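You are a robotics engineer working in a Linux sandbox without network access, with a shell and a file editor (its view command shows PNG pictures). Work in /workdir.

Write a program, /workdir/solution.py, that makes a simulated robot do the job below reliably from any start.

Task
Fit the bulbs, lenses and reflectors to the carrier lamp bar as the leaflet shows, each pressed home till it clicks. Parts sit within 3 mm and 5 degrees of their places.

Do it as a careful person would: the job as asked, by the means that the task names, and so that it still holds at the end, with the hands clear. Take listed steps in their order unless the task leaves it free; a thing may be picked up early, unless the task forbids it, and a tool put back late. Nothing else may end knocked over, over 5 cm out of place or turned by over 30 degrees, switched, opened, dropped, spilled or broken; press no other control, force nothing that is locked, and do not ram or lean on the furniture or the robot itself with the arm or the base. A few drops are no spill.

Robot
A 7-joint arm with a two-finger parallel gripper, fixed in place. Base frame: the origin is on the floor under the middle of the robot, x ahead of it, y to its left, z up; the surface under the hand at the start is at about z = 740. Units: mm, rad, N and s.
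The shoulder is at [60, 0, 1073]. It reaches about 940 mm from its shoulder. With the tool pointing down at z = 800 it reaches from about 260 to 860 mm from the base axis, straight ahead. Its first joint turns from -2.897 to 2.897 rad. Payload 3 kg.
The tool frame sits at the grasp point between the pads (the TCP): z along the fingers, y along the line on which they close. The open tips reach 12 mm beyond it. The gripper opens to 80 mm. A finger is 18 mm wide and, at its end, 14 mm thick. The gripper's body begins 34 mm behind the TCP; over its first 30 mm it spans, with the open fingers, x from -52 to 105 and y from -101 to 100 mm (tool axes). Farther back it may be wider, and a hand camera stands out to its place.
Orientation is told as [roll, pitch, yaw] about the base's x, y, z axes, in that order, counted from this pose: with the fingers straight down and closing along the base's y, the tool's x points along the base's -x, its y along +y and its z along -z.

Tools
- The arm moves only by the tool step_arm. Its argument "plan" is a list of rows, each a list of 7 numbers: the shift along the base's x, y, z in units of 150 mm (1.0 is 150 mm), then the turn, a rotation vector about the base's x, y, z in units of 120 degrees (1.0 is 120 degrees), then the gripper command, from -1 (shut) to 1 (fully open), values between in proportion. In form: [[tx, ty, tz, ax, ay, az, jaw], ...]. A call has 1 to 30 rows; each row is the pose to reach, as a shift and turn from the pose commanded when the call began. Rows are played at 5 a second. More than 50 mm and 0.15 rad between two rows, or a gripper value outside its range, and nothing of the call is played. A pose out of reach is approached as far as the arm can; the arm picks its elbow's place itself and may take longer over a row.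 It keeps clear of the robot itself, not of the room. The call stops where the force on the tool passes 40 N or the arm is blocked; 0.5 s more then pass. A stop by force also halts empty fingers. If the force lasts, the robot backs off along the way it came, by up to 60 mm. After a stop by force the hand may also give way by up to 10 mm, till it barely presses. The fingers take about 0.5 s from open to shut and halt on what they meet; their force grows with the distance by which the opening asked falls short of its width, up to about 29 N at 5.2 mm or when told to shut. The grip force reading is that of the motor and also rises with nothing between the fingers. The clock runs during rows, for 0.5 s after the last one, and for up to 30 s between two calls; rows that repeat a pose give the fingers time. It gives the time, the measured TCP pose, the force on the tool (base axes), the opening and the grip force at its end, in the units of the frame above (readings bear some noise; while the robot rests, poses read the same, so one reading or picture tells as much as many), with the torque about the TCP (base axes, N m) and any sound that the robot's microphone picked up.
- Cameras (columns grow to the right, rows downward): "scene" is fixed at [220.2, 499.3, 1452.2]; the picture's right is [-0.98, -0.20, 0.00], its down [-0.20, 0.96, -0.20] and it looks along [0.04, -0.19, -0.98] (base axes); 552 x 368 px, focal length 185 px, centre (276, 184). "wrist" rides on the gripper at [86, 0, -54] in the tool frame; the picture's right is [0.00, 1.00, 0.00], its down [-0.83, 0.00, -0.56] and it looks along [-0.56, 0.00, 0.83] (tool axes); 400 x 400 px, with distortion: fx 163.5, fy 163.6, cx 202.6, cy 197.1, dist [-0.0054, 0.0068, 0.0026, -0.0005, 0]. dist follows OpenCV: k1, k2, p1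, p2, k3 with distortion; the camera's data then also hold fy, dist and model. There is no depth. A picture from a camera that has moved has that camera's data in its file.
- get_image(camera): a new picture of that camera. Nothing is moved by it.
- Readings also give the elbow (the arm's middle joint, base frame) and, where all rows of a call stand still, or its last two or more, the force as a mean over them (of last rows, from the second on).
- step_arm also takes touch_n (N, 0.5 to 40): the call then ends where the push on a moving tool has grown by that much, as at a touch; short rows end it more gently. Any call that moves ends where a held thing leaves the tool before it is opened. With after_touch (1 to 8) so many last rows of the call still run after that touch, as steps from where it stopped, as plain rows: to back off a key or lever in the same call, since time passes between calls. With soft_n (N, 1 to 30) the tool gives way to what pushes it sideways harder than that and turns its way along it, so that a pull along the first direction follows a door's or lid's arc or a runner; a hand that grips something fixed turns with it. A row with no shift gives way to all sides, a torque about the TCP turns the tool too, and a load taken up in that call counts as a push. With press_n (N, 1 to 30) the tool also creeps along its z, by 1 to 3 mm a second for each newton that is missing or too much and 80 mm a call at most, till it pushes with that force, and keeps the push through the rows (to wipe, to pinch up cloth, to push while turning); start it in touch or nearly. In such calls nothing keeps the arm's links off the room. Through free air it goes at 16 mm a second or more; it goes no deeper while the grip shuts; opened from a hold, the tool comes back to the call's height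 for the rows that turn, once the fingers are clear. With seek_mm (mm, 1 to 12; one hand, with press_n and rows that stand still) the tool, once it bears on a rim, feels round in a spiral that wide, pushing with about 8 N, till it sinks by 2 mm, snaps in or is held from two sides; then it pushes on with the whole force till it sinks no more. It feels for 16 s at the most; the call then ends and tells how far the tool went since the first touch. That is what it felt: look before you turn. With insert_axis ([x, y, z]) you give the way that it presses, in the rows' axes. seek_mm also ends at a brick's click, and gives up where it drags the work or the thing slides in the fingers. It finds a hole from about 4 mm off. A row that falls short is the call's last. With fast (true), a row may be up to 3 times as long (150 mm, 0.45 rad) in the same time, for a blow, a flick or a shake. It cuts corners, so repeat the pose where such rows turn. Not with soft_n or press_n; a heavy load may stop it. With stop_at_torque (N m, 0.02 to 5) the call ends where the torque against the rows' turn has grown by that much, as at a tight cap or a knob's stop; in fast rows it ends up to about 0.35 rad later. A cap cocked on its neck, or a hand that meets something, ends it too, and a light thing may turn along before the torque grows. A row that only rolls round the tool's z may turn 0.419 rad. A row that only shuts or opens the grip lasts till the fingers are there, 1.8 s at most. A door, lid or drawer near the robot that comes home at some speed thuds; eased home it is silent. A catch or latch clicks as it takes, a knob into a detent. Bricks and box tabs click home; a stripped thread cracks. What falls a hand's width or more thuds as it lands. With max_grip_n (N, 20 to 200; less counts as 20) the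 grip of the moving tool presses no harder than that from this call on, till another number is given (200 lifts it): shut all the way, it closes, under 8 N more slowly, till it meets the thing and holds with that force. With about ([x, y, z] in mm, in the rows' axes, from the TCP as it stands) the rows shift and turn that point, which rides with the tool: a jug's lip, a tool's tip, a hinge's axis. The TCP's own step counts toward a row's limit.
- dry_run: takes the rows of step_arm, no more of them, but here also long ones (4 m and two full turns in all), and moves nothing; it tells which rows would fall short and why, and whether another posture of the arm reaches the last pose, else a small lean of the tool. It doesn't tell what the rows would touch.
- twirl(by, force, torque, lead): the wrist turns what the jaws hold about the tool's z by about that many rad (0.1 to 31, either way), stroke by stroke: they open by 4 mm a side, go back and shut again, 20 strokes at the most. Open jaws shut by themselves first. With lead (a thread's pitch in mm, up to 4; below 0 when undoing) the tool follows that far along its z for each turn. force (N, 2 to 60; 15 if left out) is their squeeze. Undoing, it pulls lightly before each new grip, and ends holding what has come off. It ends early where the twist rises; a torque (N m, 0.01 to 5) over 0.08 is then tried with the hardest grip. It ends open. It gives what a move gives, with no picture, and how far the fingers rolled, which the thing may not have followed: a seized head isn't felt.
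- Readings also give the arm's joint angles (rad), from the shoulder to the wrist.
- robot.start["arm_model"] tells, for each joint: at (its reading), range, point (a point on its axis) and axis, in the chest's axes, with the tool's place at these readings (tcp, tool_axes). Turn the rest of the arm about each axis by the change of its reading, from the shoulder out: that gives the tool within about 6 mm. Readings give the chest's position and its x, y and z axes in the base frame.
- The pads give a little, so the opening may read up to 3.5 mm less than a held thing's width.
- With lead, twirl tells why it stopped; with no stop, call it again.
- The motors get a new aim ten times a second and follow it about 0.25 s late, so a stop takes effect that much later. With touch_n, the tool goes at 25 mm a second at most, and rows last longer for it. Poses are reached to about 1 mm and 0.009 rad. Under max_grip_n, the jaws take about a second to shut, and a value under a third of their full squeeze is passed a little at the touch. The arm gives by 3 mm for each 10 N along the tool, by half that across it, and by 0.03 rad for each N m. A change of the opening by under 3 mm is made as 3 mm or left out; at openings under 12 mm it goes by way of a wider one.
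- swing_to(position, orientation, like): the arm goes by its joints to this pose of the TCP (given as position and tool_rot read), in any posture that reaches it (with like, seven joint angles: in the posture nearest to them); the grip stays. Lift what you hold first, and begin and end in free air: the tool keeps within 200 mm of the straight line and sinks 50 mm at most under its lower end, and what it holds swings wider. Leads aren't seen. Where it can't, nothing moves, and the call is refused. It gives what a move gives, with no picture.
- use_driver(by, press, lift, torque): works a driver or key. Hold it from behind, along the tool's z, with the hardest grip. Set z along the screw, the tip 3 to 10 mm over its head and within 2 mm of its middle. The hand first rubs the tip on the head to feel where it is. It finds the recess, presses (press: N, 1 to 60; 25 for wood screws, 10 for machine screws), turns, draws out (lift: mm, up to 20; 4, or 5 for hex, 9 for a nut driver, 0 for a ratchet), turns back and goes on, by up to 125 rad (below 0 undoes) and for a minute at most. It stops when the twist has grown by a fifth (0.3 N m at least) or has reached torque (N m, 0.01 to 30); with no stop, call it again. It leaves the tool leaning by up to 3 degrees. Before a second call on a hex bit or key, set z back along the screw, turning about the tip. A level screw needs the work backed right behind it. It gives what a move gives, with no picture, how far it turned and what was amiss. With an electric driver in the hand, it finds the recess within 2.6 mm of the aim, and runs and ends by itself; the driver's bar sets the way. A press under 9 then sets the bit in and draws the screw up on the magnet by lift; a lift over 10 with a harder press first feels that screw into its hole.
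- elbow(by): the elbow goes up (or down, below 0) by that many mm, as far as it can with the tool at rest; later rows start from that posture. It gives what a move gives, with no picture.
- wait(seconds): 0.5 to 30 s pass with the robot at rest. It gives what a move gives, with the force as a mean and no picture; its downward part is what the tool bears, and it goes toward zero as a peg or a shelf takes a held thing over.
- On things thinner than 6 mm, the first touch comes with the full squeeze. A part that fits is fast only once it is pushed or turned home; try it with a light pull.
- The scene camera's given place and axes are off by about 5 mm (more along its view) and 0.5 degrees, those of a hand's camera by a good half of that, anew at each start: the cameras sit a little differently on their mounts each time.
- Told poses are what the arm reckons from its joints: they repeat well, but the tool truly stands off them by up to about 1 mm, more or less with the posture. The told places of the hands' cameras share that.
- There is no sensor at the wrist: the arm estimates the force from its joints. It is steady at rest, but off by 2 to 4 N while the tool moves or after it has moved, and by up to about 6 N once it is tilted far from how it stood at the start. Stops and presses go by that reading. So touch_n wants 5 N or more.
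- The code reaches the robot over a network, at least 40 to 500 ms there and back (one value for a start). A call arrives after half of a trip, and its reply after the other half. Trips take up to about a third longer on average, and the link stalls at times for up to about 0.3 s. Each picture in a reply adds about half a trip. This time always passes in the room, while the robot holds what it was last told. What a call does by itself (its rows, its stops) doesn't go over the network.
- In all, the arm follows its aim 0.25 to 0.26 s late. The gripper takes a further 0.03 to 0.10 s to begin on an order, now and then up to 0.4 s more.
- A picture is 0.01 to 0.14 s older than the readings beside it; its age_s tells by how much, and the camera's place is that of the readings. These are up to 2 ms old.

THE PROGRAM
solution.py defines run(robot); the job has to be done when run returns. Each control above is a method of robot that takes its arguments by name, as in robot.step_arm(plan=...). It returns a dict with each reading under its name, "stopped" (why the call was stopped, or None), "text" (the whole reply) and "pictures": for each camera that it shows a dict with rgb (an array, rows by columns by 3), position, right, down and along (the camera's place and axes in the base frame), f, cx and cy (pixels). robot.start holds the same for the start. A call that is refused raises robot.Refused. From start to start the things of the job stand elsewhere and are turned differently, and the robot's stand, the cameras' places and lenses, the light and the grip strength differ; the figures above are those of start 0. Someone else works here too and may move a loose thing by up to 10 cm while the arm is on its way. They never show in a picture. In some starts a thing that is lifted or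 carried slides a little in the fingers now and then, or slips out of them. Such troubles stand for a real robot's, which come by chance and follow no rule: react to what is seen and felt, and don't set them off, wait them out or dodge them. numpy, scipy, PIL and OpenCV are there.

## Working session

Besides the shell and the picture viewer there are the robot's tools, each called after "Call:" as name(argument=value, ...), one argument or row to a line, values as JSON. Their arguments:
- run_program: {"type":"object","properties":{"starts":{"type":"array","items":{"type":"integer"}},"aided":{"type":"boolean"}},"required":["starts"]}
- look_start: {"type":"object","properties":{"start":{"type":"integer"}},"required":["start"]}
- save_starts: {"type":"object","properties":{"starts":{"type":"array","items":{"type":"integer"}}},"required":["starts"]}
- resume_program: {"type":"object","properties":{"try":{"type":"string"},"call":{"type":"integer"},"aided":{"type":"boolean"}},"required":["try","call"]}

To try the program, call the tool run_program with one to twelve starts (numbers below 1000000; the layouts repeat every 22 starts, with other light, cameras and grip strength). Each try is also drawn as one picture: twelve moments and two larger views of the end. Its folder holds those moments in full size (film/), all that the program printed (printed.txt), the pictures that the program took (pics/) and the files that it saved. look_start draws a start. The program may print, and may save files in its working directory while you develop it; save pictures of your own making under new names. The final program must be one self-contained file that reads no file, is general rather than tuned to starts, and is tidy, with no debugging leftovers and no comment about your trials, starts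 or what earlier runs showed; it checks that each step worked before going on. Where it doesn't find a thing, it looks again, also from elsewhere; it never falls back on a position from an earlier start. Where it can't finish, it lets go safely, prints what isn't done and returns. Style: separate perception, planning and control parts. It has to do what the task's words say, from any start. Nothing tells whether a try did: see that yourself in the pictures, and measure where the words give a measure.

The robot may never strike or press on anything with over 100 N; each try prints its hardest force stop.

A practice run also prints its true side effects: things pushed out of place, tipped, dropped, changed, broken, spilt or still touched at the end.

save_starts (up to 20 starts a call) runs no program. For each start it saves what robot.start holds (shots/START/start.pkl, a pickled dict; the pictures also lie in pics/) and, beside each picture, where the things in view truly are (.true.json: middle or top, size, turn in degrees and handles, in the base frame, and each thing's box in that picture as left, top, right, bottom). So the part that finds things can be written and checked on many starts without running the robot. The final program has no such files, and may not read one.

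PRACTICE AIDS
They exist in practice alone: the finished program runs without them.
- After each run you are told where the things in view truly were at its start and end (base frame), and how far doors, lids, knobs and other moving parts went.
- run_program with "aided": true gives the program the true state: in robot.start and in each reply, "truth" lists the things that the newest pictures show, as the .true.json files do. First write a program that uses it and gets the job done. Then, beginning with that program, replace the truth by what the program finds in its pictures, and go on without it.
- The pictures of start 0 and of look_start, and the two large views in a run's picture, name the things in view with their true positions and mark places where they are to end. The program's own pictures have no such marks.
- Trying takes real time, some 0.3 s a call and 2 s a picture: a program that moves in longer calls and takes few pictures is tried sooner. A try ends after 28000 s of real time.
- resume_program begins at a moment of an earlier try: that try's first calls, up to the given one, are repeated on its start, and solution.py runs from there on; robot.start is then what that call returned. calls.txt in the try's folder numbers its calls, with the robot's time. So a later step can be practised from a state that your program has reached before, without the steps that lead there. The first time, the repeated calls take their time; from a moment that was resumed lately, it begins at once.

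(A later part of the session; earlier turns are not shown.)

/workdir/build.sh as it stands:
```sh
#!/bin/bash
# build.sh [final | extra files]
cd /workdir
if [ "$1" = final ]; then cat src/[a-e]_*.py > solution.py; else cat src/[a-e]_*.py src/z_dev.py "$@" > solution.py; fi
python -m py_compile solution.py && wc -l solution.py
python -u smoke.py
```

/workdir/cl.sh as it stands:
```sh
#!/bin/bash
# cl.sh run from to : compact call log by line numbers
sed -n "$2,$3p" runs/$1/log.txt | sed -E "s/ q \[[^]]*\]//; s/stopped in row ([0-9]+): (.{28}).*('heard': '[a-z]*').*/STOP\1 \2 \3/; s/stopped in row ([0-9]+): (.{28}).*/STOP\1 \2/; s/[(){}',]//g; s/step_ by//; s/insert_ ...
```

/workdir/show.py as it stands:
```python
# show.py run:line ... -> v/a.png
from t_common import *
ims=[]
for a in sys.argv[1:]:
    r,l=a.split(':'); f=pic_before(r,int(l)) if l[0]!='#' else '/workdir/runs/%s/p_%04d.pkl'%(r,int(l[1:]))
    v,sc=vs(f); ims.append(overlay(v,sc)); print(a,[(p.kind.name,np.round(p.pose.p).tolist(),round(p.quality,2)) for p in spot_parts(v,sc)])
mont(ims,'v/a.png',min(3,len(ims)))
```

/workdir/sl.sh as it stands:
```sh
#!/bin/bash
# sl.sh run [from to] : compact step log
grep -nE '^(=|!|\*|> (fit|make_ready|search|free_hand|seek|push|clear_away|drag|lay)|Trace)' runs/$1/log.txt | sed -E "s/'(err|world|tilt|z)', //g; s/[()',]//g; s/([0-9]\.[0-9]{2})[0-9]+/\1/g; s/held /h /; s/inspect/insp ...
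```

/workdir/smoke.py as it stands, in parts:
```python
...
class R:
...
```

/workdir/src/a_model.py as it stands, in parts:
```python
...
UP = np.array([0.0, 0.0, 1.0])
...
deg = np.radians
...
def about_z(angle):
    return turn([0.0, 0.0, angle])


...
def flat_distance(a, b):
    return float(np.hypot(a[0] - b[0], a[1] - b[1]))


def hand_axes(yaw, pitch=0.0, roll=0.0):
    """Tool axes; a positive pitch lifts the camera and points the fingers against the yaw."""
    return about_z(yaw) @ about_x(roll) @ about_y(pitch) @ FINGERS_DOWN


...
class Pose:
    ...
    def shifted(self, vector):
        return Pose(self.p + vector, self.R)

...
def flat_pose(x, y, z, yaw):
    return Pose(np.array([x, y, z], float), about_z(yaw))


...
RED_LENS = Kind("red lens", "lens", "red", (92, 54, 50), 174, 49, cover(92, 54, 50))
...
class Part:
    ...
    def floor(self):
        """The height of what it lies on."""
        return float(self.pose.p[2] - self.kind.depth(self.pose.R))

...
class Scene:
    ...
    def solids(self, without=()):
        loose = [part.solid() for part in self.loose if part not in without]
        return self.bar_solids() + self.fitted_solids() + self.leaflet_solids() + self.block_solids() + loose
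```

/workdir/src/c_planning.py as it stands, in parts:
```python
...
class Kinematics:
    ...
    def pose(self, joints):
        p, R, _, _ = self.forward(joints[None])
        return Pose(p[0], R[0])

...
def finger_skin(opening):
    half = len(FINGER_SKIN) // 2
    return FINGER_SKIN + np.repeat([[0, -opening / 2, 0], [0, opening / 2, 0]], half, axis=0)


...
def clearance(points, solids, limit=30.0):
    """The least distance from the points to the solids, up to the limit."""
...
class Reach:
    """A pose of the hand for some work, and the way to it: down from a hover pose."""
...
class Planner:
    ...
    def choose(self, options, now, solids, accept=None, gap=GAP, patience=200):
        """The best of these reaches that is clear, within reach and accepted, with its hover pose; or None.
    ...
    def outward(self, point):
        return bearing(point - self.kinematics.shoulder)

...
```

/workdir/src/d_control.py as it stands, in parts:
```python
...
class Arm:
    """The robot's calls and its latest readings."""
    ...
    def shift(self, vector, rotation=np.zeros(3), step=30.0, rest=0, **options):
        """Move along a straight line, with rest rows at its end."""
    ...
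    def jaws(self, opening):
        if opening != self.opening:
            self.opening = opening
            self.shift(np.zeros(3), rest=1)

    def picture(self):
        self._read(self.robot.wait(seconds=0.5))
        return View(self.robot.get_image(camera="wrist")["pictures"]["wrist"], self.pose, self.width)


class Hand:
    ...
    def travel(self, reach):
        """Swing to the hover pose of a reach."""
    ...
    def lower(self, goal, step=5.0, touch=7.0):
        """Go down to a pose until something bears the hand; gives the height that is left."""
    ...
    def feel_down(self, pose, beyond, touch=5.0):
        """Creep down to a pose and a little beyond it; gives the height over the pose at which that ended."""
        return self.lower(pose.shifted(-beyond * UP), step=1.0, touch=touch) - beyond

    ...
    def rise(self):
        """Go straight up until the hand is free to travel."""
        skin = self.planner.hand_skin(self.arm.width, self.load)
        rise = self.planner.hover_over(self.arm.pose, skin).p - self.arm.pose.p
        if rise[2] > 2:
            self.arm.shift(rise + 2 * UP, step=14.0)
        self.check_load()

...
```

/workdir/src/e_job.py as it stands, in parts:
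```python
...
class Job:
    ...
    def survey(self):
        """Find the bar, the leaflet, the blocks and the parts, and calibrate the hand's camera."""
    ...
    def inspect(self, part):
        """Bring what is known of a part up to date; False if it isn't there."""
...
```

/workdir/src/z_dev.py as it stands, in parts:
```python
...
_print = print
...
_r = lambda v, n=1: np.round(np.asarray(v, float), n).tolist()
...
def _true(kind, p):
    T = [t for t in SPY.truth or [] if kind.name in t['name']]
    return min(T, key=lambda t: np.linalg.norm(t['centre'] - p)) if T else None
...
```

```bash
cd /workdir && ./cl.sh 024_start125 738 792; echo; ./cl.sh 024_start125 604 622
```

```text
> check_bar
> travel cost 0.0 [476.1 475.9 990.6] z [-0.31 -0.31 -0.9] 80.0
  #501 999s swing dq 0.03  p [476.0 476.4 990.8] F [1.5 -0.7 -0.4] w 62.0  
  #502 1000s  [0.0 0.0 0.0]  p [476.4 476.3 990.8] F [1.6 -0.7 -0.6] w 80.0  
  #504 pic
= bar [448.2 448.1] -45.11 [] 2
> fit red lens 1
> search red lens
> inspect red lens [362.6 230.3 765.3] 138 q0.98
> travel cost 0.0 [416.5 271.4 829.7] z [-0.22 -0.17 -0.96] 80.0
  #505 1006s swing dq 0.03  p [416.3 271.3 829.9] F [0.3 0.7 0.1] w 80.0  
  #507 pic
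= inspect True red lens [362.8 229.1 765.3] q0.97 None
> take red lens [362.8 229.1 765.3] 139 q0.97 cost 0.1 [362.8 229.1 776.3] z [0.0 0.0 -1.0] 78
> travel cost 0.1 [362.8 229.1 776.3] z [0.0 0.0 -1.0] 78
  #508 1011s swing dq 0.08  p [362.3 229.3 844.5] F [1.1 -0.4 0.1] w 80.0  
  #509 1013s  [0.0 0.0 0.0]  p [362.4 229.3 844.4] F [1.1 -0.4 0.1] w 80.0  
  #511 pic
  #512 1019s  [0.4 -0.2 -64.1] touch_n: 7.0 p [363.4 229.1 779.8] F [1.0 0.4 1.0] w 80.0  
  #513 1020s  [-0.6 0.0 0.5]  p [362.6 229.1 781.2] F [1.1 0.2 0.2] w 80.0  
  #514 1022s  [0.2 0.0 -0.9]  p [362.7 229.3 780.0] F [0.9 0.9 -0.2] w 80.0  
  #515 1023s  [0.1 -0.2 -3.7]  p [362.8 229.4 775.8] F [1.1 0.9 -0.6] w 80.0  
  #516 1025s  [0.0 0.0 0.0]  p [362.9 229.2 776.1] F [0.8 1.1 -0.5] w 54.0  
  #517 1027s  [0.0 0.0 70.2]  p [362.8 228.8 846.5] F [1.7 1.4 0.3] w 0.0 STOP6 the held thing left the tool
! TROUBLE in take the red lens has slipped out of the fingers call 517
*  right red lens: the red lens has slipped out of the fingers
> free_hand
  #518 1029s  [0.0 0.0 0.0]  p [362.8 228.6 846.4] F [1.5 0.8 0.3] w 10.0  heard: thud
  #519 1030s  [0.0 0.0 34.0]  p [362.6 228.2 880.4] F [0.8 1.4 0.1] w 10.0  
> inspect red lens [362.8 228.9 765.3] 0 q0.00
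> examine red lens [362.8 228.9 765.3] 0 q0.00
> travel cost 0.0 [416.8 269.7 924.7] z [-0.22 -0.17 -0.96] 80.0
  #520 1034s swing dq 0.03  p [417.1 270.1 924.7] F [0.7 -0.2 -0.3] w 10.0  
  #521 1035s  [0.0 0.0 0.0]  p [417.1 270.0 924.8] F [0.6 0.0 -0.1] w 80.0  
  #523 pic
> travel cost 0.0 [416.8 269.7 906.7] z [-0.22 -0.17 -0.96] 80.0
  #524 1039s swing dq 0.03  p [417.0 270.0 907.2] F [0.0 0.2 1.0] w 80.0  
  #526 pic
> travel cost 0.0 [331.3 270.5 890.1] z [0.06 -0.08 -0.99] 80.0
  #527 1045s swing dq 0.07  p [330.9 270.8 890.4] F [1.5 0.8 -1.2] w 80.0  
  #529 pic
> travel cost 2.0 [335.4 208.2 896.1] z [-0.03 -0.02 -1.0] 80.0
  #530 1051s swing dq 0.01  p [334.9 208.1 896.0] F [0.6 0.4 0.2] w 80.0  
  #532 pic
> travel cost 0.0 [394.2 187.2 890.1] z [-0.06 0.08 -0.99] 80.0
  #533 1057s swing dq 0.04  p [394.6 187.1 889.8] F [1.3 0.0 -0.2] w 80.0  
  #535 pic
> travel cost 0.0 [404.4 260.3 890.1] z [-0.08 -0.06 -0.99] 80.0
  #536 1062s swing dq 0.00  p [404.4 260.5 890.1] F [0.7 -0.8 -0.7] w 80.0  
  #538 pic
= examine red lens None None
> travel cost 0.0 [416.8 269.7 829.7] z [-0.22 -0.17 -0.96] 80.0
  #539 1071s swing dq 0.02  p [416.7 270.2 829.8] F [0.6 1.3 0.2] w 80.0  
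  #541 pic
= inspect False red lens [362.8 228.9 765.3] q0.00 None

  #405 817s  [0.0 0.0 0.0]  p [31.0 681.7 822.8] F [0.8 0.7 0.0] w 72.0  
  #407 pic
  #408 823s  [0.2 0.5 -64.0] touch_n: 7.0 p [31.7 682.8 758.7] F [0.3 0.0 0.8] w 72.0  
  #409 824s  [-0.5 -0.6 0.1]  p [30.6 682.0 759.0] F [0.5 0.2 0.8] w 72.0  
  #410 825s  [0.6 0.2 -0.2]  p [31.5 682.7 758.8] F [0.2 0.1 0.9] w 72.0  
> feel_down [31.2 682.2 751.8] 4.0
  #411 828s  [-0.3 -0.5 -11.0] touch_n: 5.0 p [31.5 682.0 752.4] F [0.5 -0.3 1.2] w 72.0 STOP10 the force on the tool change
  #412 830s  [-0.3 0.2 -4.6] touch_n: 5.0 p [31.3 682.3 752.4] F [0.4 -0.1 1.2] w 72.0 STOP3 the force on the tool change
= felt 0.6
  #413 832s  [-0.1 -0.1 3.0]  p [31.4 682.4 755.7] F [1.5 0.5 -0.2] w 72.0  
  #414 833s  [0.0 0.0 0.0]  p [31.4 682.4 755.6] F [1.9 0.6 0.1] w 49.8  
  #415 835s  [0.0 0.0 69.4]  p [31.5 681.9 825.2] F [1.4 1.0 -0.8] w 49.8  
> travel cost 1.2 [380.8 516.1 779.0] z [0.0 0.0 -1.0] 60
  #416 837s swing dq 0.08  p [189.4 641.0 853.4] F [4.3 1.0 1.3] w 0.0 the held thing left the tool; the commanded pose is now the measured o 
! TROUBLE in travel the reflector has slipped out of the fingers call 416
*  left reflector: the reflector has slipped out of the fingers
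> free_hand
  #417 839s  [0.0 0.0 0.0]  p [182.0 642.6 852.7] F [0.7 0.3 -0.1] w 10.0  
> inspect reflector [189.2 640.7 746.3] 0 q0.00
```

View /workdir/runs/024_start125/film.png

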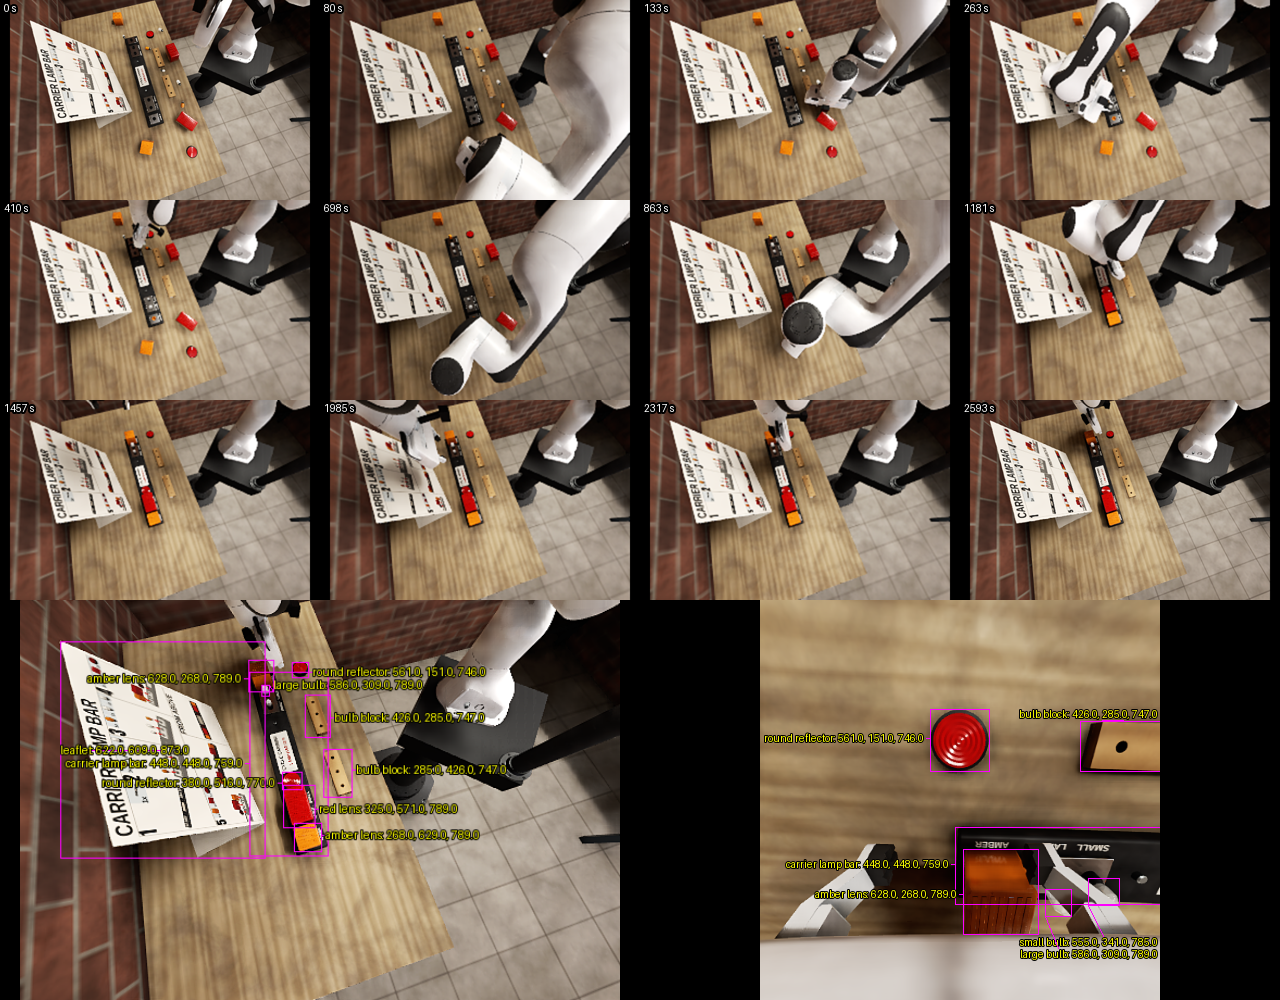

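```bash
cd /workdir && ./cl.sh 024_start123 664 722 | grep -v 'travel cost\|pic$'; echo; ./cl.sh 024_start101 590 606;  echo; ./sl.sh 024_start128 | awk -F: '$1>480 && $1<800'
```

```text
> make_ready red lens [903.1 297.1 765.7] 110 q0.96 1
> move_part red lens [903.1 297.1 765.7] 110 q0.96
> move_part red lens [903.1 297.1 765.7] 110 q0.96
> clear_away   red lens [903.1 297.1 765.7] 110 q0.96
> drag red lens [903.1 297.1 765.7] 110 q0.96 cost 1.8 [915.2 291.6 804.7] z [0.63 0.52 -0.57] 0.0 
> touch cost 1.8 [915.2 291.6 804.7] z [0.63 0.52 -0.57] 0.0
  #444 717s swing dq 0.02  p [875.7 302.1 877.6] F [-2.2 -2.3 -0.1] w 80.0  
  #445 718s swing dq 0.07  p [915.2 290.9 862.5] F [-2.7 -2.1 1.0] w 80.0  
  #446 720s  [0.0 0.0 0.0]  p [915.1 291.3 862.6] F [-2.8 -2.0 0.7] w 0.0  
  #447 722s  [0.1 0.3 -47.9] touch_n: 7.0 p [915.3 291.7 814.7] F [-3.1 -3.4 0.2] w 0.0  
> feel_down [915.2 291.6 804.7] 8.0
  #448 726s  [-0.1 -0.1 -18.0] touch_n: 5.0 p [916.0 290.9 804.5] F [-3.2 -2.2 1.3] w 0.0 STOP15 the force on the tool change
  #449 728s  [-0.8 0.7 -7.8] touch_n: 5.0 p [915.6 291.9 804.4] F [-2.9 -1.9 0.6] w 0.0 STOP5 the force on the tool change
= felt -0.3
= touch -0.3 tip 28.9
  #450 728s  [-0.0 -0.0 -3.1]  p [915.6 291.4 804.4] F [-3.7 -1.7 2.5] w 0.0  
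  #451 732s  [-68.8 12.9 -0.0] touch_n: 20.0 p [845.8 305.3 801.0] F [-1.9 -2.7 -1.1] w 0.0  
  #452 734s  [0.0 0.0 111.1]  p [846.3 304.8 911.8] F [-1.3 -2.1 -0.3] w 0.0  
> inspect red lens [834.3 310.0 765.7] 110 q0.96
> examine red lens [834.3 310.0 765.7] 110 q0.96
  #453 736s swing dq 0.03  p [766.7 319.7 925.5] F [-1.9 -1.1 0.3] w 0.0  
  #454 738s  [0.0 0.0 0.0]  p [766.8 319.8 925.5] F [-2.0 -1.2 0.1] w 80.0  
  #457 740s swing dq 0.04  p [766.9 319.7 907.5] F [-0.1 -0.2 0.4] w 80.0  
  #460 745s swing dq 0.00  p [716.5 301.9 1007.4] F [-0.7 -0.1 0.3] w 80.0  
  #461 748s swing dq 0.05  p [793.3 342.5 890.7] F [0.1 0.4 1.5] w 80.0  
  #464 752s swing dq 0.01  p [785.8 291.1 891.1] F [-1.2 -0.9 0.2] w 80.0  
  #467 755s swing dq 0.04  p [827.0 258.1 890.6] F [-1.7 0.5 -1.5] w 80.0  
= examine red lens None None
  #470 762s swing dq 0.03  p [824.7 243.3 830.5] F [-0.2 -0.7 -0.6] w 80.0  
= inspect False red lens [834.3 310.0 765.7] q0.00 None
> search red lens
> inspect red lens [918.7 312.4 765.7] 110 q0.98
  #473 769s swing dq 0.08  p [868.9 321.4 878.4] F [-0.8 0.1 -0.1] w 80.0  
= inspect True red lens [917.6 312.4 765.7] q0.93 None
> make_ready red lens [917.6 312.4 765.7] 111 q0.93 1
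> move_part red lens [917.6 312.4 765.7] 111 q0.93
> move_part red lens [917.6 312.4 765.7] 111 q0.93
> clear_away   red lens [917.6 312.4 765.7] 111 q0.93
> move_part red lens [917.6 312.4 765.7] 111 q0.93
! TROUBLE in make_ready the hand has no room at the red lens call 475
*  right red lens: the hand has no room at the red lens
> free_hand
> check_bar

> make_ready red lens [903.6 297.8 765.3] 110 q0.96 1
> move_part red lens [903.6 297.8 765.3] 110 q0.96
> move_part red lens [903.6 297.8 765.3] 110 q0.96
> clear_away   red lens [903.6 297.8 765.3] 110 q0.96
> drag red lens [903.6 297.8 765.3] 110 q0.96 cost 2.3 [913.2 300.7 809.2] z [0.63 0.52 -0.57] 0.0 
> touch cost 2.3 [913.2 300.7 809.2] z [0.63 0.52 -0.57] 0.0
> travel cost 2.3 [913.2 300.7 809.2] z [0.63 0.52 -0.57] 0.0
  #399 789s swing dq 0.02  p [875.7 307.0 875.5] F [-1.4 1.6 -1.6] w 80.0  
  #400 792s swing dq 0.01  p [913.6 300.5 859.4] F [-1.2 1.6 -1.4] w 80.0  
  #401 794s  [0.0 0.0 0.0]  p [913.5 300.7 859.5] F [-1.2 1.5 -1.6] w 0.0  
  #402 796s  [-0.3 -0.0 -40.3] touch_n: 7.0 p [912.1 300.8 819.9] F [-1.0 2.1 -1.3] w 0.0  
> feel_down [913.2 300.7 809.2] 8.0
  #403 800s  [1.1 -0.1 -18.7] touch_n: 5.0 p [914.5 300.0 809.2] F [-2.5 1.9 -0.7] w 0.0 STOP16 the force on the tool change
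  #404 802s  [-1.3 0.7 -8.0] touch_n: 5.0 p [913.5 300.7 809.1] F [-1.7 1.2 -0.1] w 0.0 STOP3 the force on the tool change
= felt -0.1
= touch -0.1 tip 33.6
  #405 803s  [-0.0 -0.0 -3.1]  p [914.4 300.5 809.1] F [-3.1 1.1 3.7] w 0.0  

481:= bar [543.7 375.5] 132.18 [] 6
482:> fit amber lens -1
483:> search amber lens
488:= insp True amber lens [665.2 51.8 764.7] q0.95 None
508:= felt 0.6
509:> push
515:= insert amber lens off [0.1 0.5 -0.7]
524:= bar [543.5 375.3] 132.18 [] 5
525:> fit red lens -1
526:> search red lens
531:= insp True red lens [900.3 117.3 764.7] q0.97 None
532:> make_ready red lens [900.3 117.3 764.7] 53 q0.97 -1
541:!  take the hand met something on its way down call 366
542:!  move_part the hand met something on its way down call 366
543:!  make_ready the hand met something on its way down call 366
544:*  left red lens: the hand met something on its way down
545:> free_hand
565:= examine red lens [-494.0 -142.0 25.0] 0 None
569:= insp True red lens [974.7 107.3 764.7] q0.97 None
574:= bar [543.9 375.4] 132.24 [] 5
575:> search red lens
580:= insp True red lens [975.3 106.8 764.7] q0.97 None
581:> make_ready red lens [975.3 106.8 764.7] 51 q0.97 -1
584:> clear_away   red lens [975.3 106.8 764.7] 51 q0.97
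586:!  make_ready the hand has no room at the red lens call 392
587:*  left red lens: the hand has no room at the red lens
588:> free_hand
593:= bar [543.5 375.2] 132.23 [] 5
594:> search red lens
599:= insp True red lens [193.6 485.2 764.7] q0.96 None
621:= felt 1.1
622:> push
629:= insert red lens off [0.2 0.3 0.0]
638:= bar [543.5 375.2] 132.18 [] 4
639:> fit reflector -1
640:> search reflector
645:= insp True reflector [825.6 12.2 745.7] q0.93 None
656:= felt 0.7
669:= felt 1.9
670:> push
677:= insert reflector off [-0.2 0.8 0.3]
686:= bar [543.5 375.5] 132.23 [] 3
687:> fit amber lens 1
688:> search amber lens
693:= insp True amber lens [216.4 670.7 764.7] q0.92 None
716:= felt 1.2
717:> push
724:= insert amber lens off [0.2 -0.7 0.1]
733:= bar [543.5 375.3] 132.22 [] 2
734:> fit red lens 1
735:> search red lens
782:= insp True reflector [278.0 596.7 745.7] q0.93 None
788:= insp True red lens [975.4 106.8 764.7] q0.96 None
789:> make_ready red lens [975.4 106.8 764.7] 51 q0.96 1
792:> clear_away   red lens [975.4 106.8 764.7] 51 q0.96
794:!  make_ready the hand has no room at the red lens call 541
795:*  right red lens: the hand has no room at the red lens
796:> free_hand
```

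```bash
cd /workdir && ./cl.sh 024_start128 526 552; python show.py 024_start128:531 024_start128:540 024_start128:552 024_start123:663
```

```text
> search red lens
> inspect red lens [899.5 115.7 764.7] 53 q0.97
> travel cost 0.3 [857.9 169.3 829.1] z [0.17 -0.22 -0.96] 80.0
  #358 585s swing dq 0.04  p [857.9 169.1 828.6] F [1.1 2.0 -0.2] w 80.1  
  #360 pic
= inspect True red lens [900.3 117.3 764.7] q0.97 None
> make_ready red lens [900.3 117.3 764.7] 53 q0.97 -1
> move_part red lens [900.3 117.3 764.7] 53 q0.97
> take red lens [900.3 117.3 764.7] 53 q0.97 cost 1.8 [900.3 117.3 775.7] z [0.3 0.4 -0.87] 72
> travel cost 1.8 [900.3 117.3 775.7] z [0.3 0.4 -0.87] 72
  #361 588s swing dq 0.02  p [900.5 116.4 843.5] F [2.1 2.7 1.5] w 80.1  
  #362 589s  [0.0 0.0 0.0]  p [900.4 116.8 843.6] F [2.3 2.6 1.3] w 72.0  
  #364 pic
  #365 593s  [-0.1 0.4 -63.9] touch_n: 7.0 p [901.0 117.4 804.2] F [2.1 2.7 1.8] w 72.0 STOP11 the force on the tool change
  #366 594s  [-0.7 -0.1 -24.5] touch_n: 7.0 p [900.8 117.0 804.2] F [2.1 1.9 1.9] w 72.0 STOP2 the force on the tool change
! TROUBLE in take the hand met something on its way down call 366
! TROUBLE in move_part the hand met something on its way down call 366
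! TROUBLE in make_ready the hand met something on its way down call 366
*  left red lens: the hand met something on its way down
> free_hand
  #367 596s  [0.0 0.0 0.0]  p [899.9 117.9 804.5] F [2.2 2.1 0.0] w 79.8  
  #368 598s  [0.0 0.0 76.0]  p [899.9 117.7 880.3] F [3.1 2.4 1.5] w 79.8  
> inspect red lens [900.3 117.3 764.7] 53 q0.97
> examine red lens [900.3 117.3 764.7] 53 q0.97
> travel cost 0.3 [869.2 157.2 911.6] z [0.29 -0.37 -0.88] 80.0
  #369 600s swing dq 0.02  p [869.1 157.1 911.6] F [1.9 0.8 0.1] w 79.8  
  #371 pic
024_start128:531 [('red lens', [900.0, 117.0, 765.0], 0.97), ('reflector', [824.0, 10.0, 746.0], 0.95)]
024_start128:540 [('red lens', [900.0, 117.0, 765.0], 0.96)]
024_start128:552 [('red lens', [975.0, 107.0, 765.0], 0.98), ('reflector', [825.0, 11.0, 746.0], 0.92)]
024_start123:663 [('red lens', [903.0, 297.0, 766.0], 0.96)]
```

View /workdir/v/a.png

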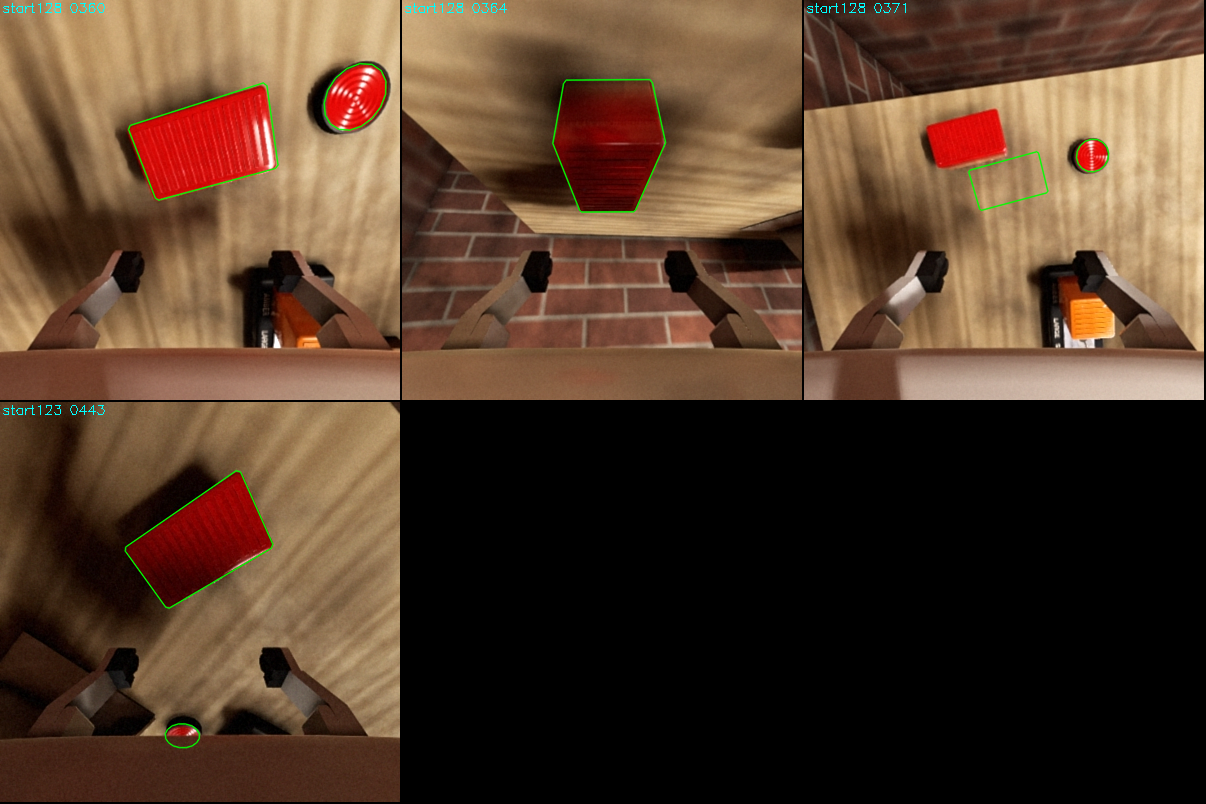

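```bash
cd /workdir; cat > exp_drag.py <<'EOF'


def run(robot):
    arm = Arm(robot)
    def tell(tag):
        r = robot.get_image(camera="wrist"); T = [t for t in r['truth'] if 'red lens' in t['name']]
        if not T: T = [t for t in robot.get_image(camera="scene")['truth'] if 'red lens' in t['name']]
        t = T and min(T, key=lambda t: np.linalg.norm(t['centre'] - arm.pose.p))
        _print(tag, _r(arm.pose.p), _r(arm.force), t and (t['centre'], t['yaw'], t['tilt']))
    arm.opening = 0.0
    tell('start')
    arm.shift(np.array([0, 0, -3.1]), rest=1); tell('press')
    for i in range(7):
        arm.shift(np.array([-9.83, 1.84, 0]), step=5.0, touch_n=20.0); tell('drag')
EOF
./build.sh exp_drag.py 2>&1 | head -1
```

```text
2196 solution.py
```

Call:
resume_program(
  try="024_start123",
  call=449,
  aided=true,
)

```text
start 123: the program ran to its end; ended at 739 s after 17 calls; force stops 0; side effects: none; picture: runs/025_start123/film.png
truly, at the start (base frame, mm): carrier lamp bar middle [447.0, 448.0, 759.0], turned -45.0 degrees; small bulb middle [304.0, 487.0, 747.0], turned -143.0 degrees; large bulb middle [387.0, 215.0, 749.0], turned -40.0 degrees; amber bulb middle [250.0, 360.0, 749.0], turned -82.0 degrees; small bulb middle [534.0, 74.0, 747.0], turned -54.0 degrees; large bulb middle [549.0, 208.0, 749.0], turned -85.0 degrees; amber bulb middle [347.0, 248.0, 749.0], turned 113.0 degrees; round reflector middle [161.0, 523.0, 746.0], turned 140.0 degrees; red lens middle [148.0, 764.0, 765.0], turned 173.0 degrees; amber lens middle [365.0, 773.0, 765.0], turned 71.0 degrees; round reflector middle [659.0, 368.0, 746.0], turned -123.0 degrees; red lens middle [903.0, 297.0, 765.0], turned -70.0 degrees; amber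 lens middle [802.0, 233.0, 765.0], turned 146.0 degrees; bulb block middle [285.0, 426.0, 747.0], turned -45.0 degrees; bulb block middle [426.0, 285.0, 747.0], turned -45.0 degrees
truly, at the end (base frame, mm): carrier lamp bar middle [448.0, 448.0, 759.0], turned -45.0 degrees; small bulb middle [555.0, 340.0, 785.0], turned 55.0 degrees; large bulb middle [586.0, 309.0, 789.0], turned 19.0 degrees; round reflector middle [380.0, 516.0, 770.0], turned -160.0 degrees; red lens middle [325.0, 571.0, 789.0], turned 135.0 degrees; amber lens middle [267.0, 628.0, 789.0], turned 135.0 degrees; round reflector middle [659.0, 368.0, 746.0], turned -123.0 degrees; red lens middle [923.0, 310.0, 765.0], turned -70.0 degrees; amber lens middle [628.0, 268.0, 789.0], turned 135.0 degrees; leaflet middle [653.0, 627.0, 873.0], turned -55.0 degrees; bulb block middle [426.0, 285.0, 747.0], turned -45.0 degrees
start [915.7, 292.0, 804.4] [-2.9, -1.9, 0.6] ([903.0, 297.0, 765.0], -70.0, 0)
press [915.6, 291.3, 804.1] [-2.9, -2.3, 1.5] ([903.0, 297.0, 765.0], -70.0, 0)
drag [905.7, 293.0, 804.5] [-1.2, -3.9, 6.2] ([903.0, 297.0, 765.0], -70.0, 0)
drag [895.8, 295.5, 804.4] [-2.0, -2.6, 5.5] ([903.0, 297.0, 765.0], -70.0, 0)
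drag [886.1, 297.1, 804.2] [-3.1, -1.4, 5.8] ([903.0, 297.0, 765.0], -70.0, 0)
drag [876.4, 298.8, 804.5] [-1.6, -2.6, 6.0] ([903.0, 297.0, 765.0], -70.0, 0)
drag [865.9, 301.3, 804.2] [-1.7, -2.7, 3.6] ([903.0, 297.0, 765.0], -70.0, 1)
drag [855.7, 302.5, 800.4] [-3.6, -2.9, 0.2] ([922.0, 310.0, 766.0], -70.0, 0)
drag [847.1, 304.0, 800.9] [-3.1, -2.9, 0.4] ([923.0, 310.0, 765.0], -70.0, 0)
```

```bash
cd /workdir
cat > exp_drag.py <<'EOF'


def experiment(robot):
    job = Job(robot); job.survey(); sc, pl, hand, arm = job.scene, job.planner, job.hand, job.arm
    def roomy(p): return clearance(p.pose.p[None], sc.solids((p,)), 200) - abs(flat_distance(p.pose.p, [60, 0]) - 740) / 5
    part = max((p for p in sc.loose if p.kind is RED_LENS), key=roomy)
    def true():
        arm.picture(); t = _true(RED_LENS, part.pose.p)
        if t is None or flat_distance(t['centre'], part.pose.p) > 120:
            SPY.truth = SPY.r.get_image(camera='scene')['truth']; t = _true(RED_LENS, part.pose.p)
        part.pose = flat_pose(*t['centre'][:2], sc.table + 25, deg(t['yaw'])); return t
    job.inspect(part); sense = -1
    for lean, spin, opening, press in [(50, 0, 0, 3), (50, 90, 0, 3), (50, 180, 0, 3), (50, 45, 0, 3), (50, 0, 0, 7), (50, 90, 0, 7), (35, 0, 0, 3), (35, 90, 0, 3), (50, 0, 14, 3), (50, 20, 30, 3), (10, 0, 0, 3), (25, 0, 0, 3)]:
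        true(); out = pl.outward(part.pose.p); sense = -sense
        way = part.pose.R[:, 0] * sense; spot = part.pose.p + 25 * UP - 18 * way
        opts = []
        for swing, sp in itertools.product((0, -20, 20, -40, 40), (spin, -spin)):
            facing = hand_axes(out + deg(swing), -deg(lean)) @ about_z(deg(sp))
            corners = finger_skin(opening) @ facing.T; tip = corners[corners[:, 2] < corners[:, 2].min() + 1].mean(0)
            opts.append(Reach(Pose(spot - tip, facing), float(opening), abs(swing) / 20))
        reach = pl.choose(opts, arm.joints, sc.solids((part,)))
        if reach is None: _print(lean, spin, 'no reach'); continue
        try:
            hand.travel(reach); arm.jaws(float(opening)); hand.lower(reach.pose.shifted(10 * UP)); h = hand.feel_down(reach.pose, 8.0)
            true(); p0 = part.pose.p; f0 = arm.force
            arm.shift(-press * UP, rest=1); f1 = arm.force; a0 = arm.pose.p
            arm.shift(20 * way, step=5.0, touch_n=20.0); f2 = arm.force; a1 = arm.pose.p; t = true()
            _print(lean, spin, opening, press, 'h %.1f hand %.0f lens %.0f' % (h, (a1 - a0) @ way, (part.pose.p - p0) @ way), 'tilt', t['tilt'], 'N %.1f' % (f2 - f0)[2], 'z.way %.1f' % (reach.pose.R[:, 2] @ way))
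            hand.rise()
        except Trouble as e: _print(lean, spin, e); hand.rise()
EOF
./build.sh exp_drag.py 2>&1 | head -1
```

```text
2212 solution.py
```

Call:
run_program(
  starts=[123,101,125,126],
  aided=true,
)

```text
start 123: the program ran to its end; ended at 298 s after 219 calls; force stops 1, the hardest at 40 N; side effects: none; picture: runs/026_start123/film.png
truly, at the start (base frame, mm): carrier lamp bar middle [447.0, 448.0, 759.0], turned -45.0 degrees; small bulb middle [304.0, 487.0, 747.0], turned -143.0 degrees; large bulb middle [387.0, 215.0, 749.0], turned -40.0 degrees; amber bulb middle [250.0, 360.0, 749.0], turned -82.0 degrees; small bulb middle [534.0, 74.0, 747.0], turned -54.0 degrees; large bulb middle [549.0, 208.0, 749.0], turned -85.0 degrees; amber bulb middle [347.0, 248.0, 749.0], turned 113.0 degrees; round reflector middle [161.0, 523.0, 746.0], turned 140.0 degrees; red lens middle [148.0, 764.0, 765.0], turned 173.0 degrees; amber lens middle [365.0, 773.0, 765.0], turned 71.0 degrees; round reflector middle [659.0, 368.0, 746.0], turned -123.0 degrees; red lens middle [903.0, 297.0, 765.0], turned -70.0 degrees; amber lens middle [802.0, 233.0, 765.0], turned 146.0 degrees; bulb block middle [285.0, 426.0, 747.0], turned -45.0 degrees; bulb block middle [426.0, 285.0, 747.0], turned -45.0 degrees
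truly, at the end (base frame, mm): carrier lamp bar middle [447.0, 448.0, 759.0], turned -45.0 degrees; small bulb middle [304.0, 487.0, 747.0], turned -143.0 degrees; large bulb middle [387.0, 215.0, 749.0], turned -40.0 degrees; amber bulb middle [250.0, 360.0, 749.0], turned -82.0 degrees; small bulb middle [534.0, 74.0, 747.0], turned -54.0 degrees; large bulb middle [549.0, 208.0, 749.0], turned -85.0 degrees; amber bulb middle [347.0, 248.0, 749.0], turned 113.0 degrees; round reflector middle [161.0, 523.0, 746.0], turned 140.0 degrees; red lens middle [225.0, 755.0, 765.0], turned 172.0 degrees; amber lens middle [365.0, 773.0, 765.0], turned 71.0 degrees; round reflector middle [659.0, 368.0, 746.0], turned -123.0 degrees; red lens middle [903.0, 297.0, 765.0], turned -70.0 degrees; amber lens middle [802.0, 233.0, 765.0], turned 146.0 degrees; bulb block middle [285.0, 426.0, 747.0], turned -45.0 degrees
50 0 0 3 h 0.4 hand 21 lens 0 tilt 0 N 5.0 z.way 0.0
50 90 0 3 h -0.4 hand 20 lens 20 tilt 0 N 6.8 z.way -0.0
50 180 0 3 h 0.4 hand 20 lens 0 tilt 0 N 4.3 z.way -0.0
50 45 0 3 h -0.2 hand 20 lens 20 tilt 0 N 4.2 z.way 0.0
50 0 0 7 h 0.6 hand 20 lens 0 tilt 0 N 11.7 z.way -0.3
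50 90 0 7 h -0.3 hand 18 lens 18 tilt 0 N 11.7 z.way 0.0
35 0 0 3 h 0.7 hand 21 lens 20 tilt 0 N 4.6 z.way -0.0
35 90 0 3 h 0.1 hand 18 lens 19 tilt 0 N 4.6 z.way 0.0
50 0 14 3 h 0.7 hand 20 lens 1 tilt 0 N 3.3 z.way -0.3
50 20 30 3 h 0.5 hand 18 lens 18 tilt 0 N 6.1 z.way 0.0
10 0 0 3 h 1.4 hand 20 lens 20 tilt 0 N 2.4 z.way -0.0
25 0 0 3 h 0.8 hand 20 lens 19 tilt 0 N 4.3 z.way 0.0
0 fitted; calls 219 sim 298 cpu 13

start 101: the program ran to its end; ended at 360 s after 207 calls; force stops 0; side effects: none; picture: runs/026_start101/film.png
truly, at the start (base frame, mm): carrier lamp bar middle [448.0, 448.0, 759.0], turned -45.0 degrees; small bulb middle [304.0, 487.0, 747.0], turned -143.0 degrees; large bulb middle [387.0, 215.0, 749.0], turned -40.0 degrees; amber bulb middle [250.0, 359.0, 749.0], turned -82.0 degrees; large bulb middle [549.0, 208.0, 749.0], turned -85.0 degrees; amber bulb middle [347.0, 248.0, 749.0], turned 113.0 degrees; round reflector middle [161.0, 523.0, 746.0], turned 140.0 degrees; red lens middle [149.0, 764.0, 765.0], turned 173.0 degrees; amber lens middle [366.0, 772.0, 765.0], turned 71.0 degrees; round reflector middle [659.0, 368.0, 746.0], turned -123.0 degrees; red lens middle [903.0, 297.0, 765.0], turned -70.0 degrees; amber lens middle [802.0, 233.0, 765.0], turned 146.0 degrees; bulb block middle [285.0, 426.0, 747.0], turned -45.0 degrees
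truly, at the end (base frame, mm): carrier lamp bar middle [448.0, 448.0, 759.0], turned -45.0 degrees; large bulb middle [387.0, 215.0, 749.0], turned -40.0 degrees; amber bulb middle [250.0, 359.0, 749.0], turned -82.0 degrees; large bulb middle [549.0, 208.0, 749.0], turned -85.0 degrees; amber bulb middle [347.0, 248.0, 749.0], turned 113.0 degrees; red lens middle [227.0, 755.0, 765.0], turned 172.0 degrees; amber lens middle [366.0, 772.0, 765.0], turned 71.0 degrees; round reflector middle [659.0, 368.0, 746.0], turned -123.0 degrees; red lens middle [903.0, 297.0, 765.0], turned -70.0 degrees; amber lens middle [802.0, 233.0, 765.0], turned 146.0 degrees; bulb block middle [285.0, 426.0, 747.0], turned -45.0 degrees
50 0 0 3 h 0.9 hand 21 lens 0 tilt 0 N 2.8 z.way 0.0
50 90 0 3 h -0.2 hand 19 lens 18 tilt 0 N 4.5 z.way -0.0
50 180 0 3 h 0.6 hand 19 lens 0 tilt 0 N 5.6 z.way -0.0
50 45 0 3 h -0.1 hand 20 lens 20 tilt 0 N 5.3 z.way 0.0
50 0 0 7 h 0.2 hand 20 lens 0 tilt 0 N 13.0 z.way -0.3
50 90 0 7 h -0.3 hand 17 lens 18 tilt 0 N 11.2 z.way 0.0
35 0 0 3 h 0.7 hand 20 lens 19 tilt 0 N 3.9 z.way -0.0
35 90 0 3 h 0.2 hand 21 lens 20 tilt 0 N 4.1 z.way 0.0
50 0 14 3 h 0.2 hand 20 lens 0 tilt 0 N 5.9 z.way -0.3
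50 20 30 3 h -0.2 hand 19 lens 18 tilt 0 N 5.2 z.way 0.0
10 0 0 3 h 1.4 hand 20 lens 19 tilt 0 N 4.4 z.way -0.0
25 0 0 3 h 0.7 hand 18 lens 18 tilt 0 N 3.2 z.way 0.0
0 fitted; calls 207 sim 360 cpu 11

start 125: the program ran to its end; ended at 395 s after 218 calls; force stops 0; side effects: none; picture: runs/026_start125/film.png
truly, at the start (base frame, mm): carrier lamp bar middle [447.0, 448.0, 759.0], turned -45.0 degrees; small bulb middle [361.0, 353.0, 747.0], turned 23.0 degrees; large bulb middle [242.0, 381.0, 749.0], turned -118.0 degrees; amber bulb middle [169.0, 488.0, 749.0], turned -170.0 degrees; small bulb middle [706.0, 248.0, 747.0], turned 141.0 degrees; large bulb middle [514.0, 87.0, 749.0], turned -88.0 degrees; amber bulb middle [516.0, 258.0, 749.0], turned 12.0 degrees; round reflector middle [31.0, 682.0, 746.0], turned 61.0 degrees; red lens middle [119.0, 564.0, 765.0], turned -9.0 degrees; amber lens middle [235.0, 760.0, 765.0], turned -161.0 degrees; round reflector middle [561.0, 151.0, 746.0], turned 120.0 degrees; red lens middle [362.0, 229.0, 765.0], turned -42.0 degrees; amber lens middle [806.0, 154.0, 765.0], turned 121.0 degrees; bulb block middle [285.0, 426.0, 747.0], turned -45.0 degrees; bulb block middle [426.0, 285.0, 747.0], turned -45.0 degrees
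truly, at the end (base frame, mm): carrier lamp bar middle [447.0, 448.0, 759.0], turned -45.0 degrees; large bulb middle [242.0, 381.0, 749.0], turned -118.0 degrees; amber bulb middle [169.0, 488.0, 749.0], turned -170.0 degrees; large bulb middle [514.0, 87.0, 749.0], turned -88.0 degrees; amber bulb middle [516.0, 258.0, 749.0], turned 12.0 degrees; round reflector middle [31.0, 682.0, 746.0], turned 61.0 degrees; red lens middle [41.0, 576.0, 765.0], turned -8.0 degrees; amber lens middle [235.0, 760.0, 765.0], turned -161.0 degrees; round reflector middle [561.0, 151.0, 746.0], turned 120.0 degrees; red lens middle [362.0, 229.0, 765.0], turned -42.0 degrees; amber lens middle [806.0, 154.0, 765.0], turned 121.0 degrees; bulb block middle [285.0, 426.0, 747.0], turned -45.0 degrees
50 0 0 3 h 0.3 hand 20 lens 0 tilt 0 N 6.1 z.way -0.3
50 90 0 3 h -0.5 hand 20 lens 20 tilt 0 N 6.2 z.way -0.2
50 180 0 3 h 0.4 hand 20 lens 0 tilt 0 N 5.1 z.way 0.2
50 45 0 3 h -0.3 hand 19 lens 19 tilt 0 N 6.4 z.way -0.2
50 0 0 7 h 0.4 hand 20 lens 0 tilt 0 N 17.9 z.way 0.2
50 90 0 7 h -0.3 hand 21 lens 21 tilt 0 N 17.8 z.way -0.2
35 0 0 3 h 0.4 hand 18 lens 18 tilt 0 N 7.5 z.way -0.1
35 90 0 3 h -0.3 hand 18 lens 18 tilt 0 N 7.0 z.way 0.1
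50 0 14 3 h 0.3 hand 20 lens 0 tilt 0 N 6.1 z.way -0.1
50 20 30 3 h 0.0 hand 18 lens 19 tilt 0 N 6.9 z.way 0.1
10 0 0 3 h 0.9 hand 19 lens 19 tilt 0 N 4.9 z.way -0.0
25 0 0 3 h 0.8 hand 19 lens 19 tilt 0 N 6.3 z.way 0.1
0 fitted; calls 218 sim 395 cpu 14

start 126: the program ran to its end; ended at 291 s after 207 calls; force stops 0; side effects: none; picture: runs/026_start126/film.png
truly, at the start (base frame, mm): carrier lamp bar middle [524.0, 395.0, 759.0], turned -45.0 degrees; small bulb middle [538.0, 92.0, 747.0], turned 79.0 degrees; large bulb middle [365.0, 426.0, 749.0], turned -33.0 degrees; amber bulb middle [279.0, 694.0, 749.0], turned 141.0 degrees; small bulb middle [545.0, 483.0, 747.0], turned 144.0 degrees; large bulb middle [328.0, 305.0, 749.0], turned -131.0 degrees; amber bulb middle [478.0, 326.0, 749.0], turned 106.0 degrees; round reflector middle [335.0, 788.0, 746.0], turned 151.0 degrees; red lens middle [266.0, 486.0, 765.0], turned 14.0 degrees; amber lens middle [217.0, 590.0, 765.0], turned -123.0 degrees; round reflector middle [645.0, -19.0, 746.0], turned -97.0 degrees; red lens middle [764.0, 51.0, 765.0], turned -58.0 degrees; amber lens middle [856.0, 147.0, 765.0], turned -174.0 degrees; bulb block middle [497.0, 214.0, 747.0], turned -45.0 degrees; bulb block middle [356.0, 356.0, 747.0], turned -45.0 degrees
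truly, at the end (base frame, mm): carrier lamp bar middle [524.0, 395.0, 759.0], turned -45.0 degrees; small bulb middle [538.0, 92.0, 747.0], turned 79.0 degrees; large bulb middle [365.0, 426.0, 749.0], turned -33.0 degrees; amber bulb middle [279.0, 694.0, 749.0], turned 141.0 degrees; small bulb middle [545.0, 483.0, 747.0], turned 144.0 degrees; large bulb middle [328.0, 305.0, 749.0], turned -131.0 degrees; amber bulb middle [478.0, 326.0, 749.0], turned 106.0 degrees; round reflector middle [335.0, 788.0, 746.0], turned 151.0 degrees; red lens middle [266.0, 486.0, 765.0], turned 14.0 degrees; amber lens middle [217.0, 590.0, 765.0], turned -123.0 degrees; red lens middle [725.0, 117.0, 765.0], turned -58.0 degrees; amber lens middle [856.0, 147.0, 765.0], turned -174.0 degrees; bulb block middle [497.0, 214.0, 747.0], turned -45.0 degrees; leaflet middle [763.0, 503.0, 873.0], turned -57.0 degrees
50 0 0 3 h 0.2 hand 20 lens 0 tilt 0 N 4.0 z.way 0.4
50 90 0 3 h -0.8 hand 20 lens 19 tilt 0 N 5.8 z.way -0.4
50 180 0 3 h 0.1 hand 20 lens 0 tilt 0 N 6.5 z.way 0.3
50 45 0 3 h -0.6 hand 19 lens 19 tilt 0 N 6.6 z.way -0.3
50 0 0 7 h 0.0 hand 20 lens 0 tilt 0 N 17.5 z.way 0.3
50 90 0 7 h -0.7 hand 19 lens 19 tilt 0 N 17.6 z.way -0.3
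35 0 0 3 h 0.4 hand 19 lens 19 tilt 0 N 5.5 z.way 0.2
35 90 0 3 h -0.2 hand 19 lens 18 tilt 0 N 5.9 z.way -0.2
50 0 14 3 h 0.1 hand 19 lens 0 tilt 0 N 9.7 z.way 0.3
50 20 30 3 h -0.2 hand 19 lens 19 tilt 0 N 4.2 z.way -0.3
10 0 0 3 h 1.1 hand 21 lens 21 tilt 0 N 5.0 z.way 0.1
25 0 0 3 h 0.5 hand 19 lens 19 tilt 0 N 3.5 z.way -0.2
0 fitted; calls 207 sim 291 cpu 12
```

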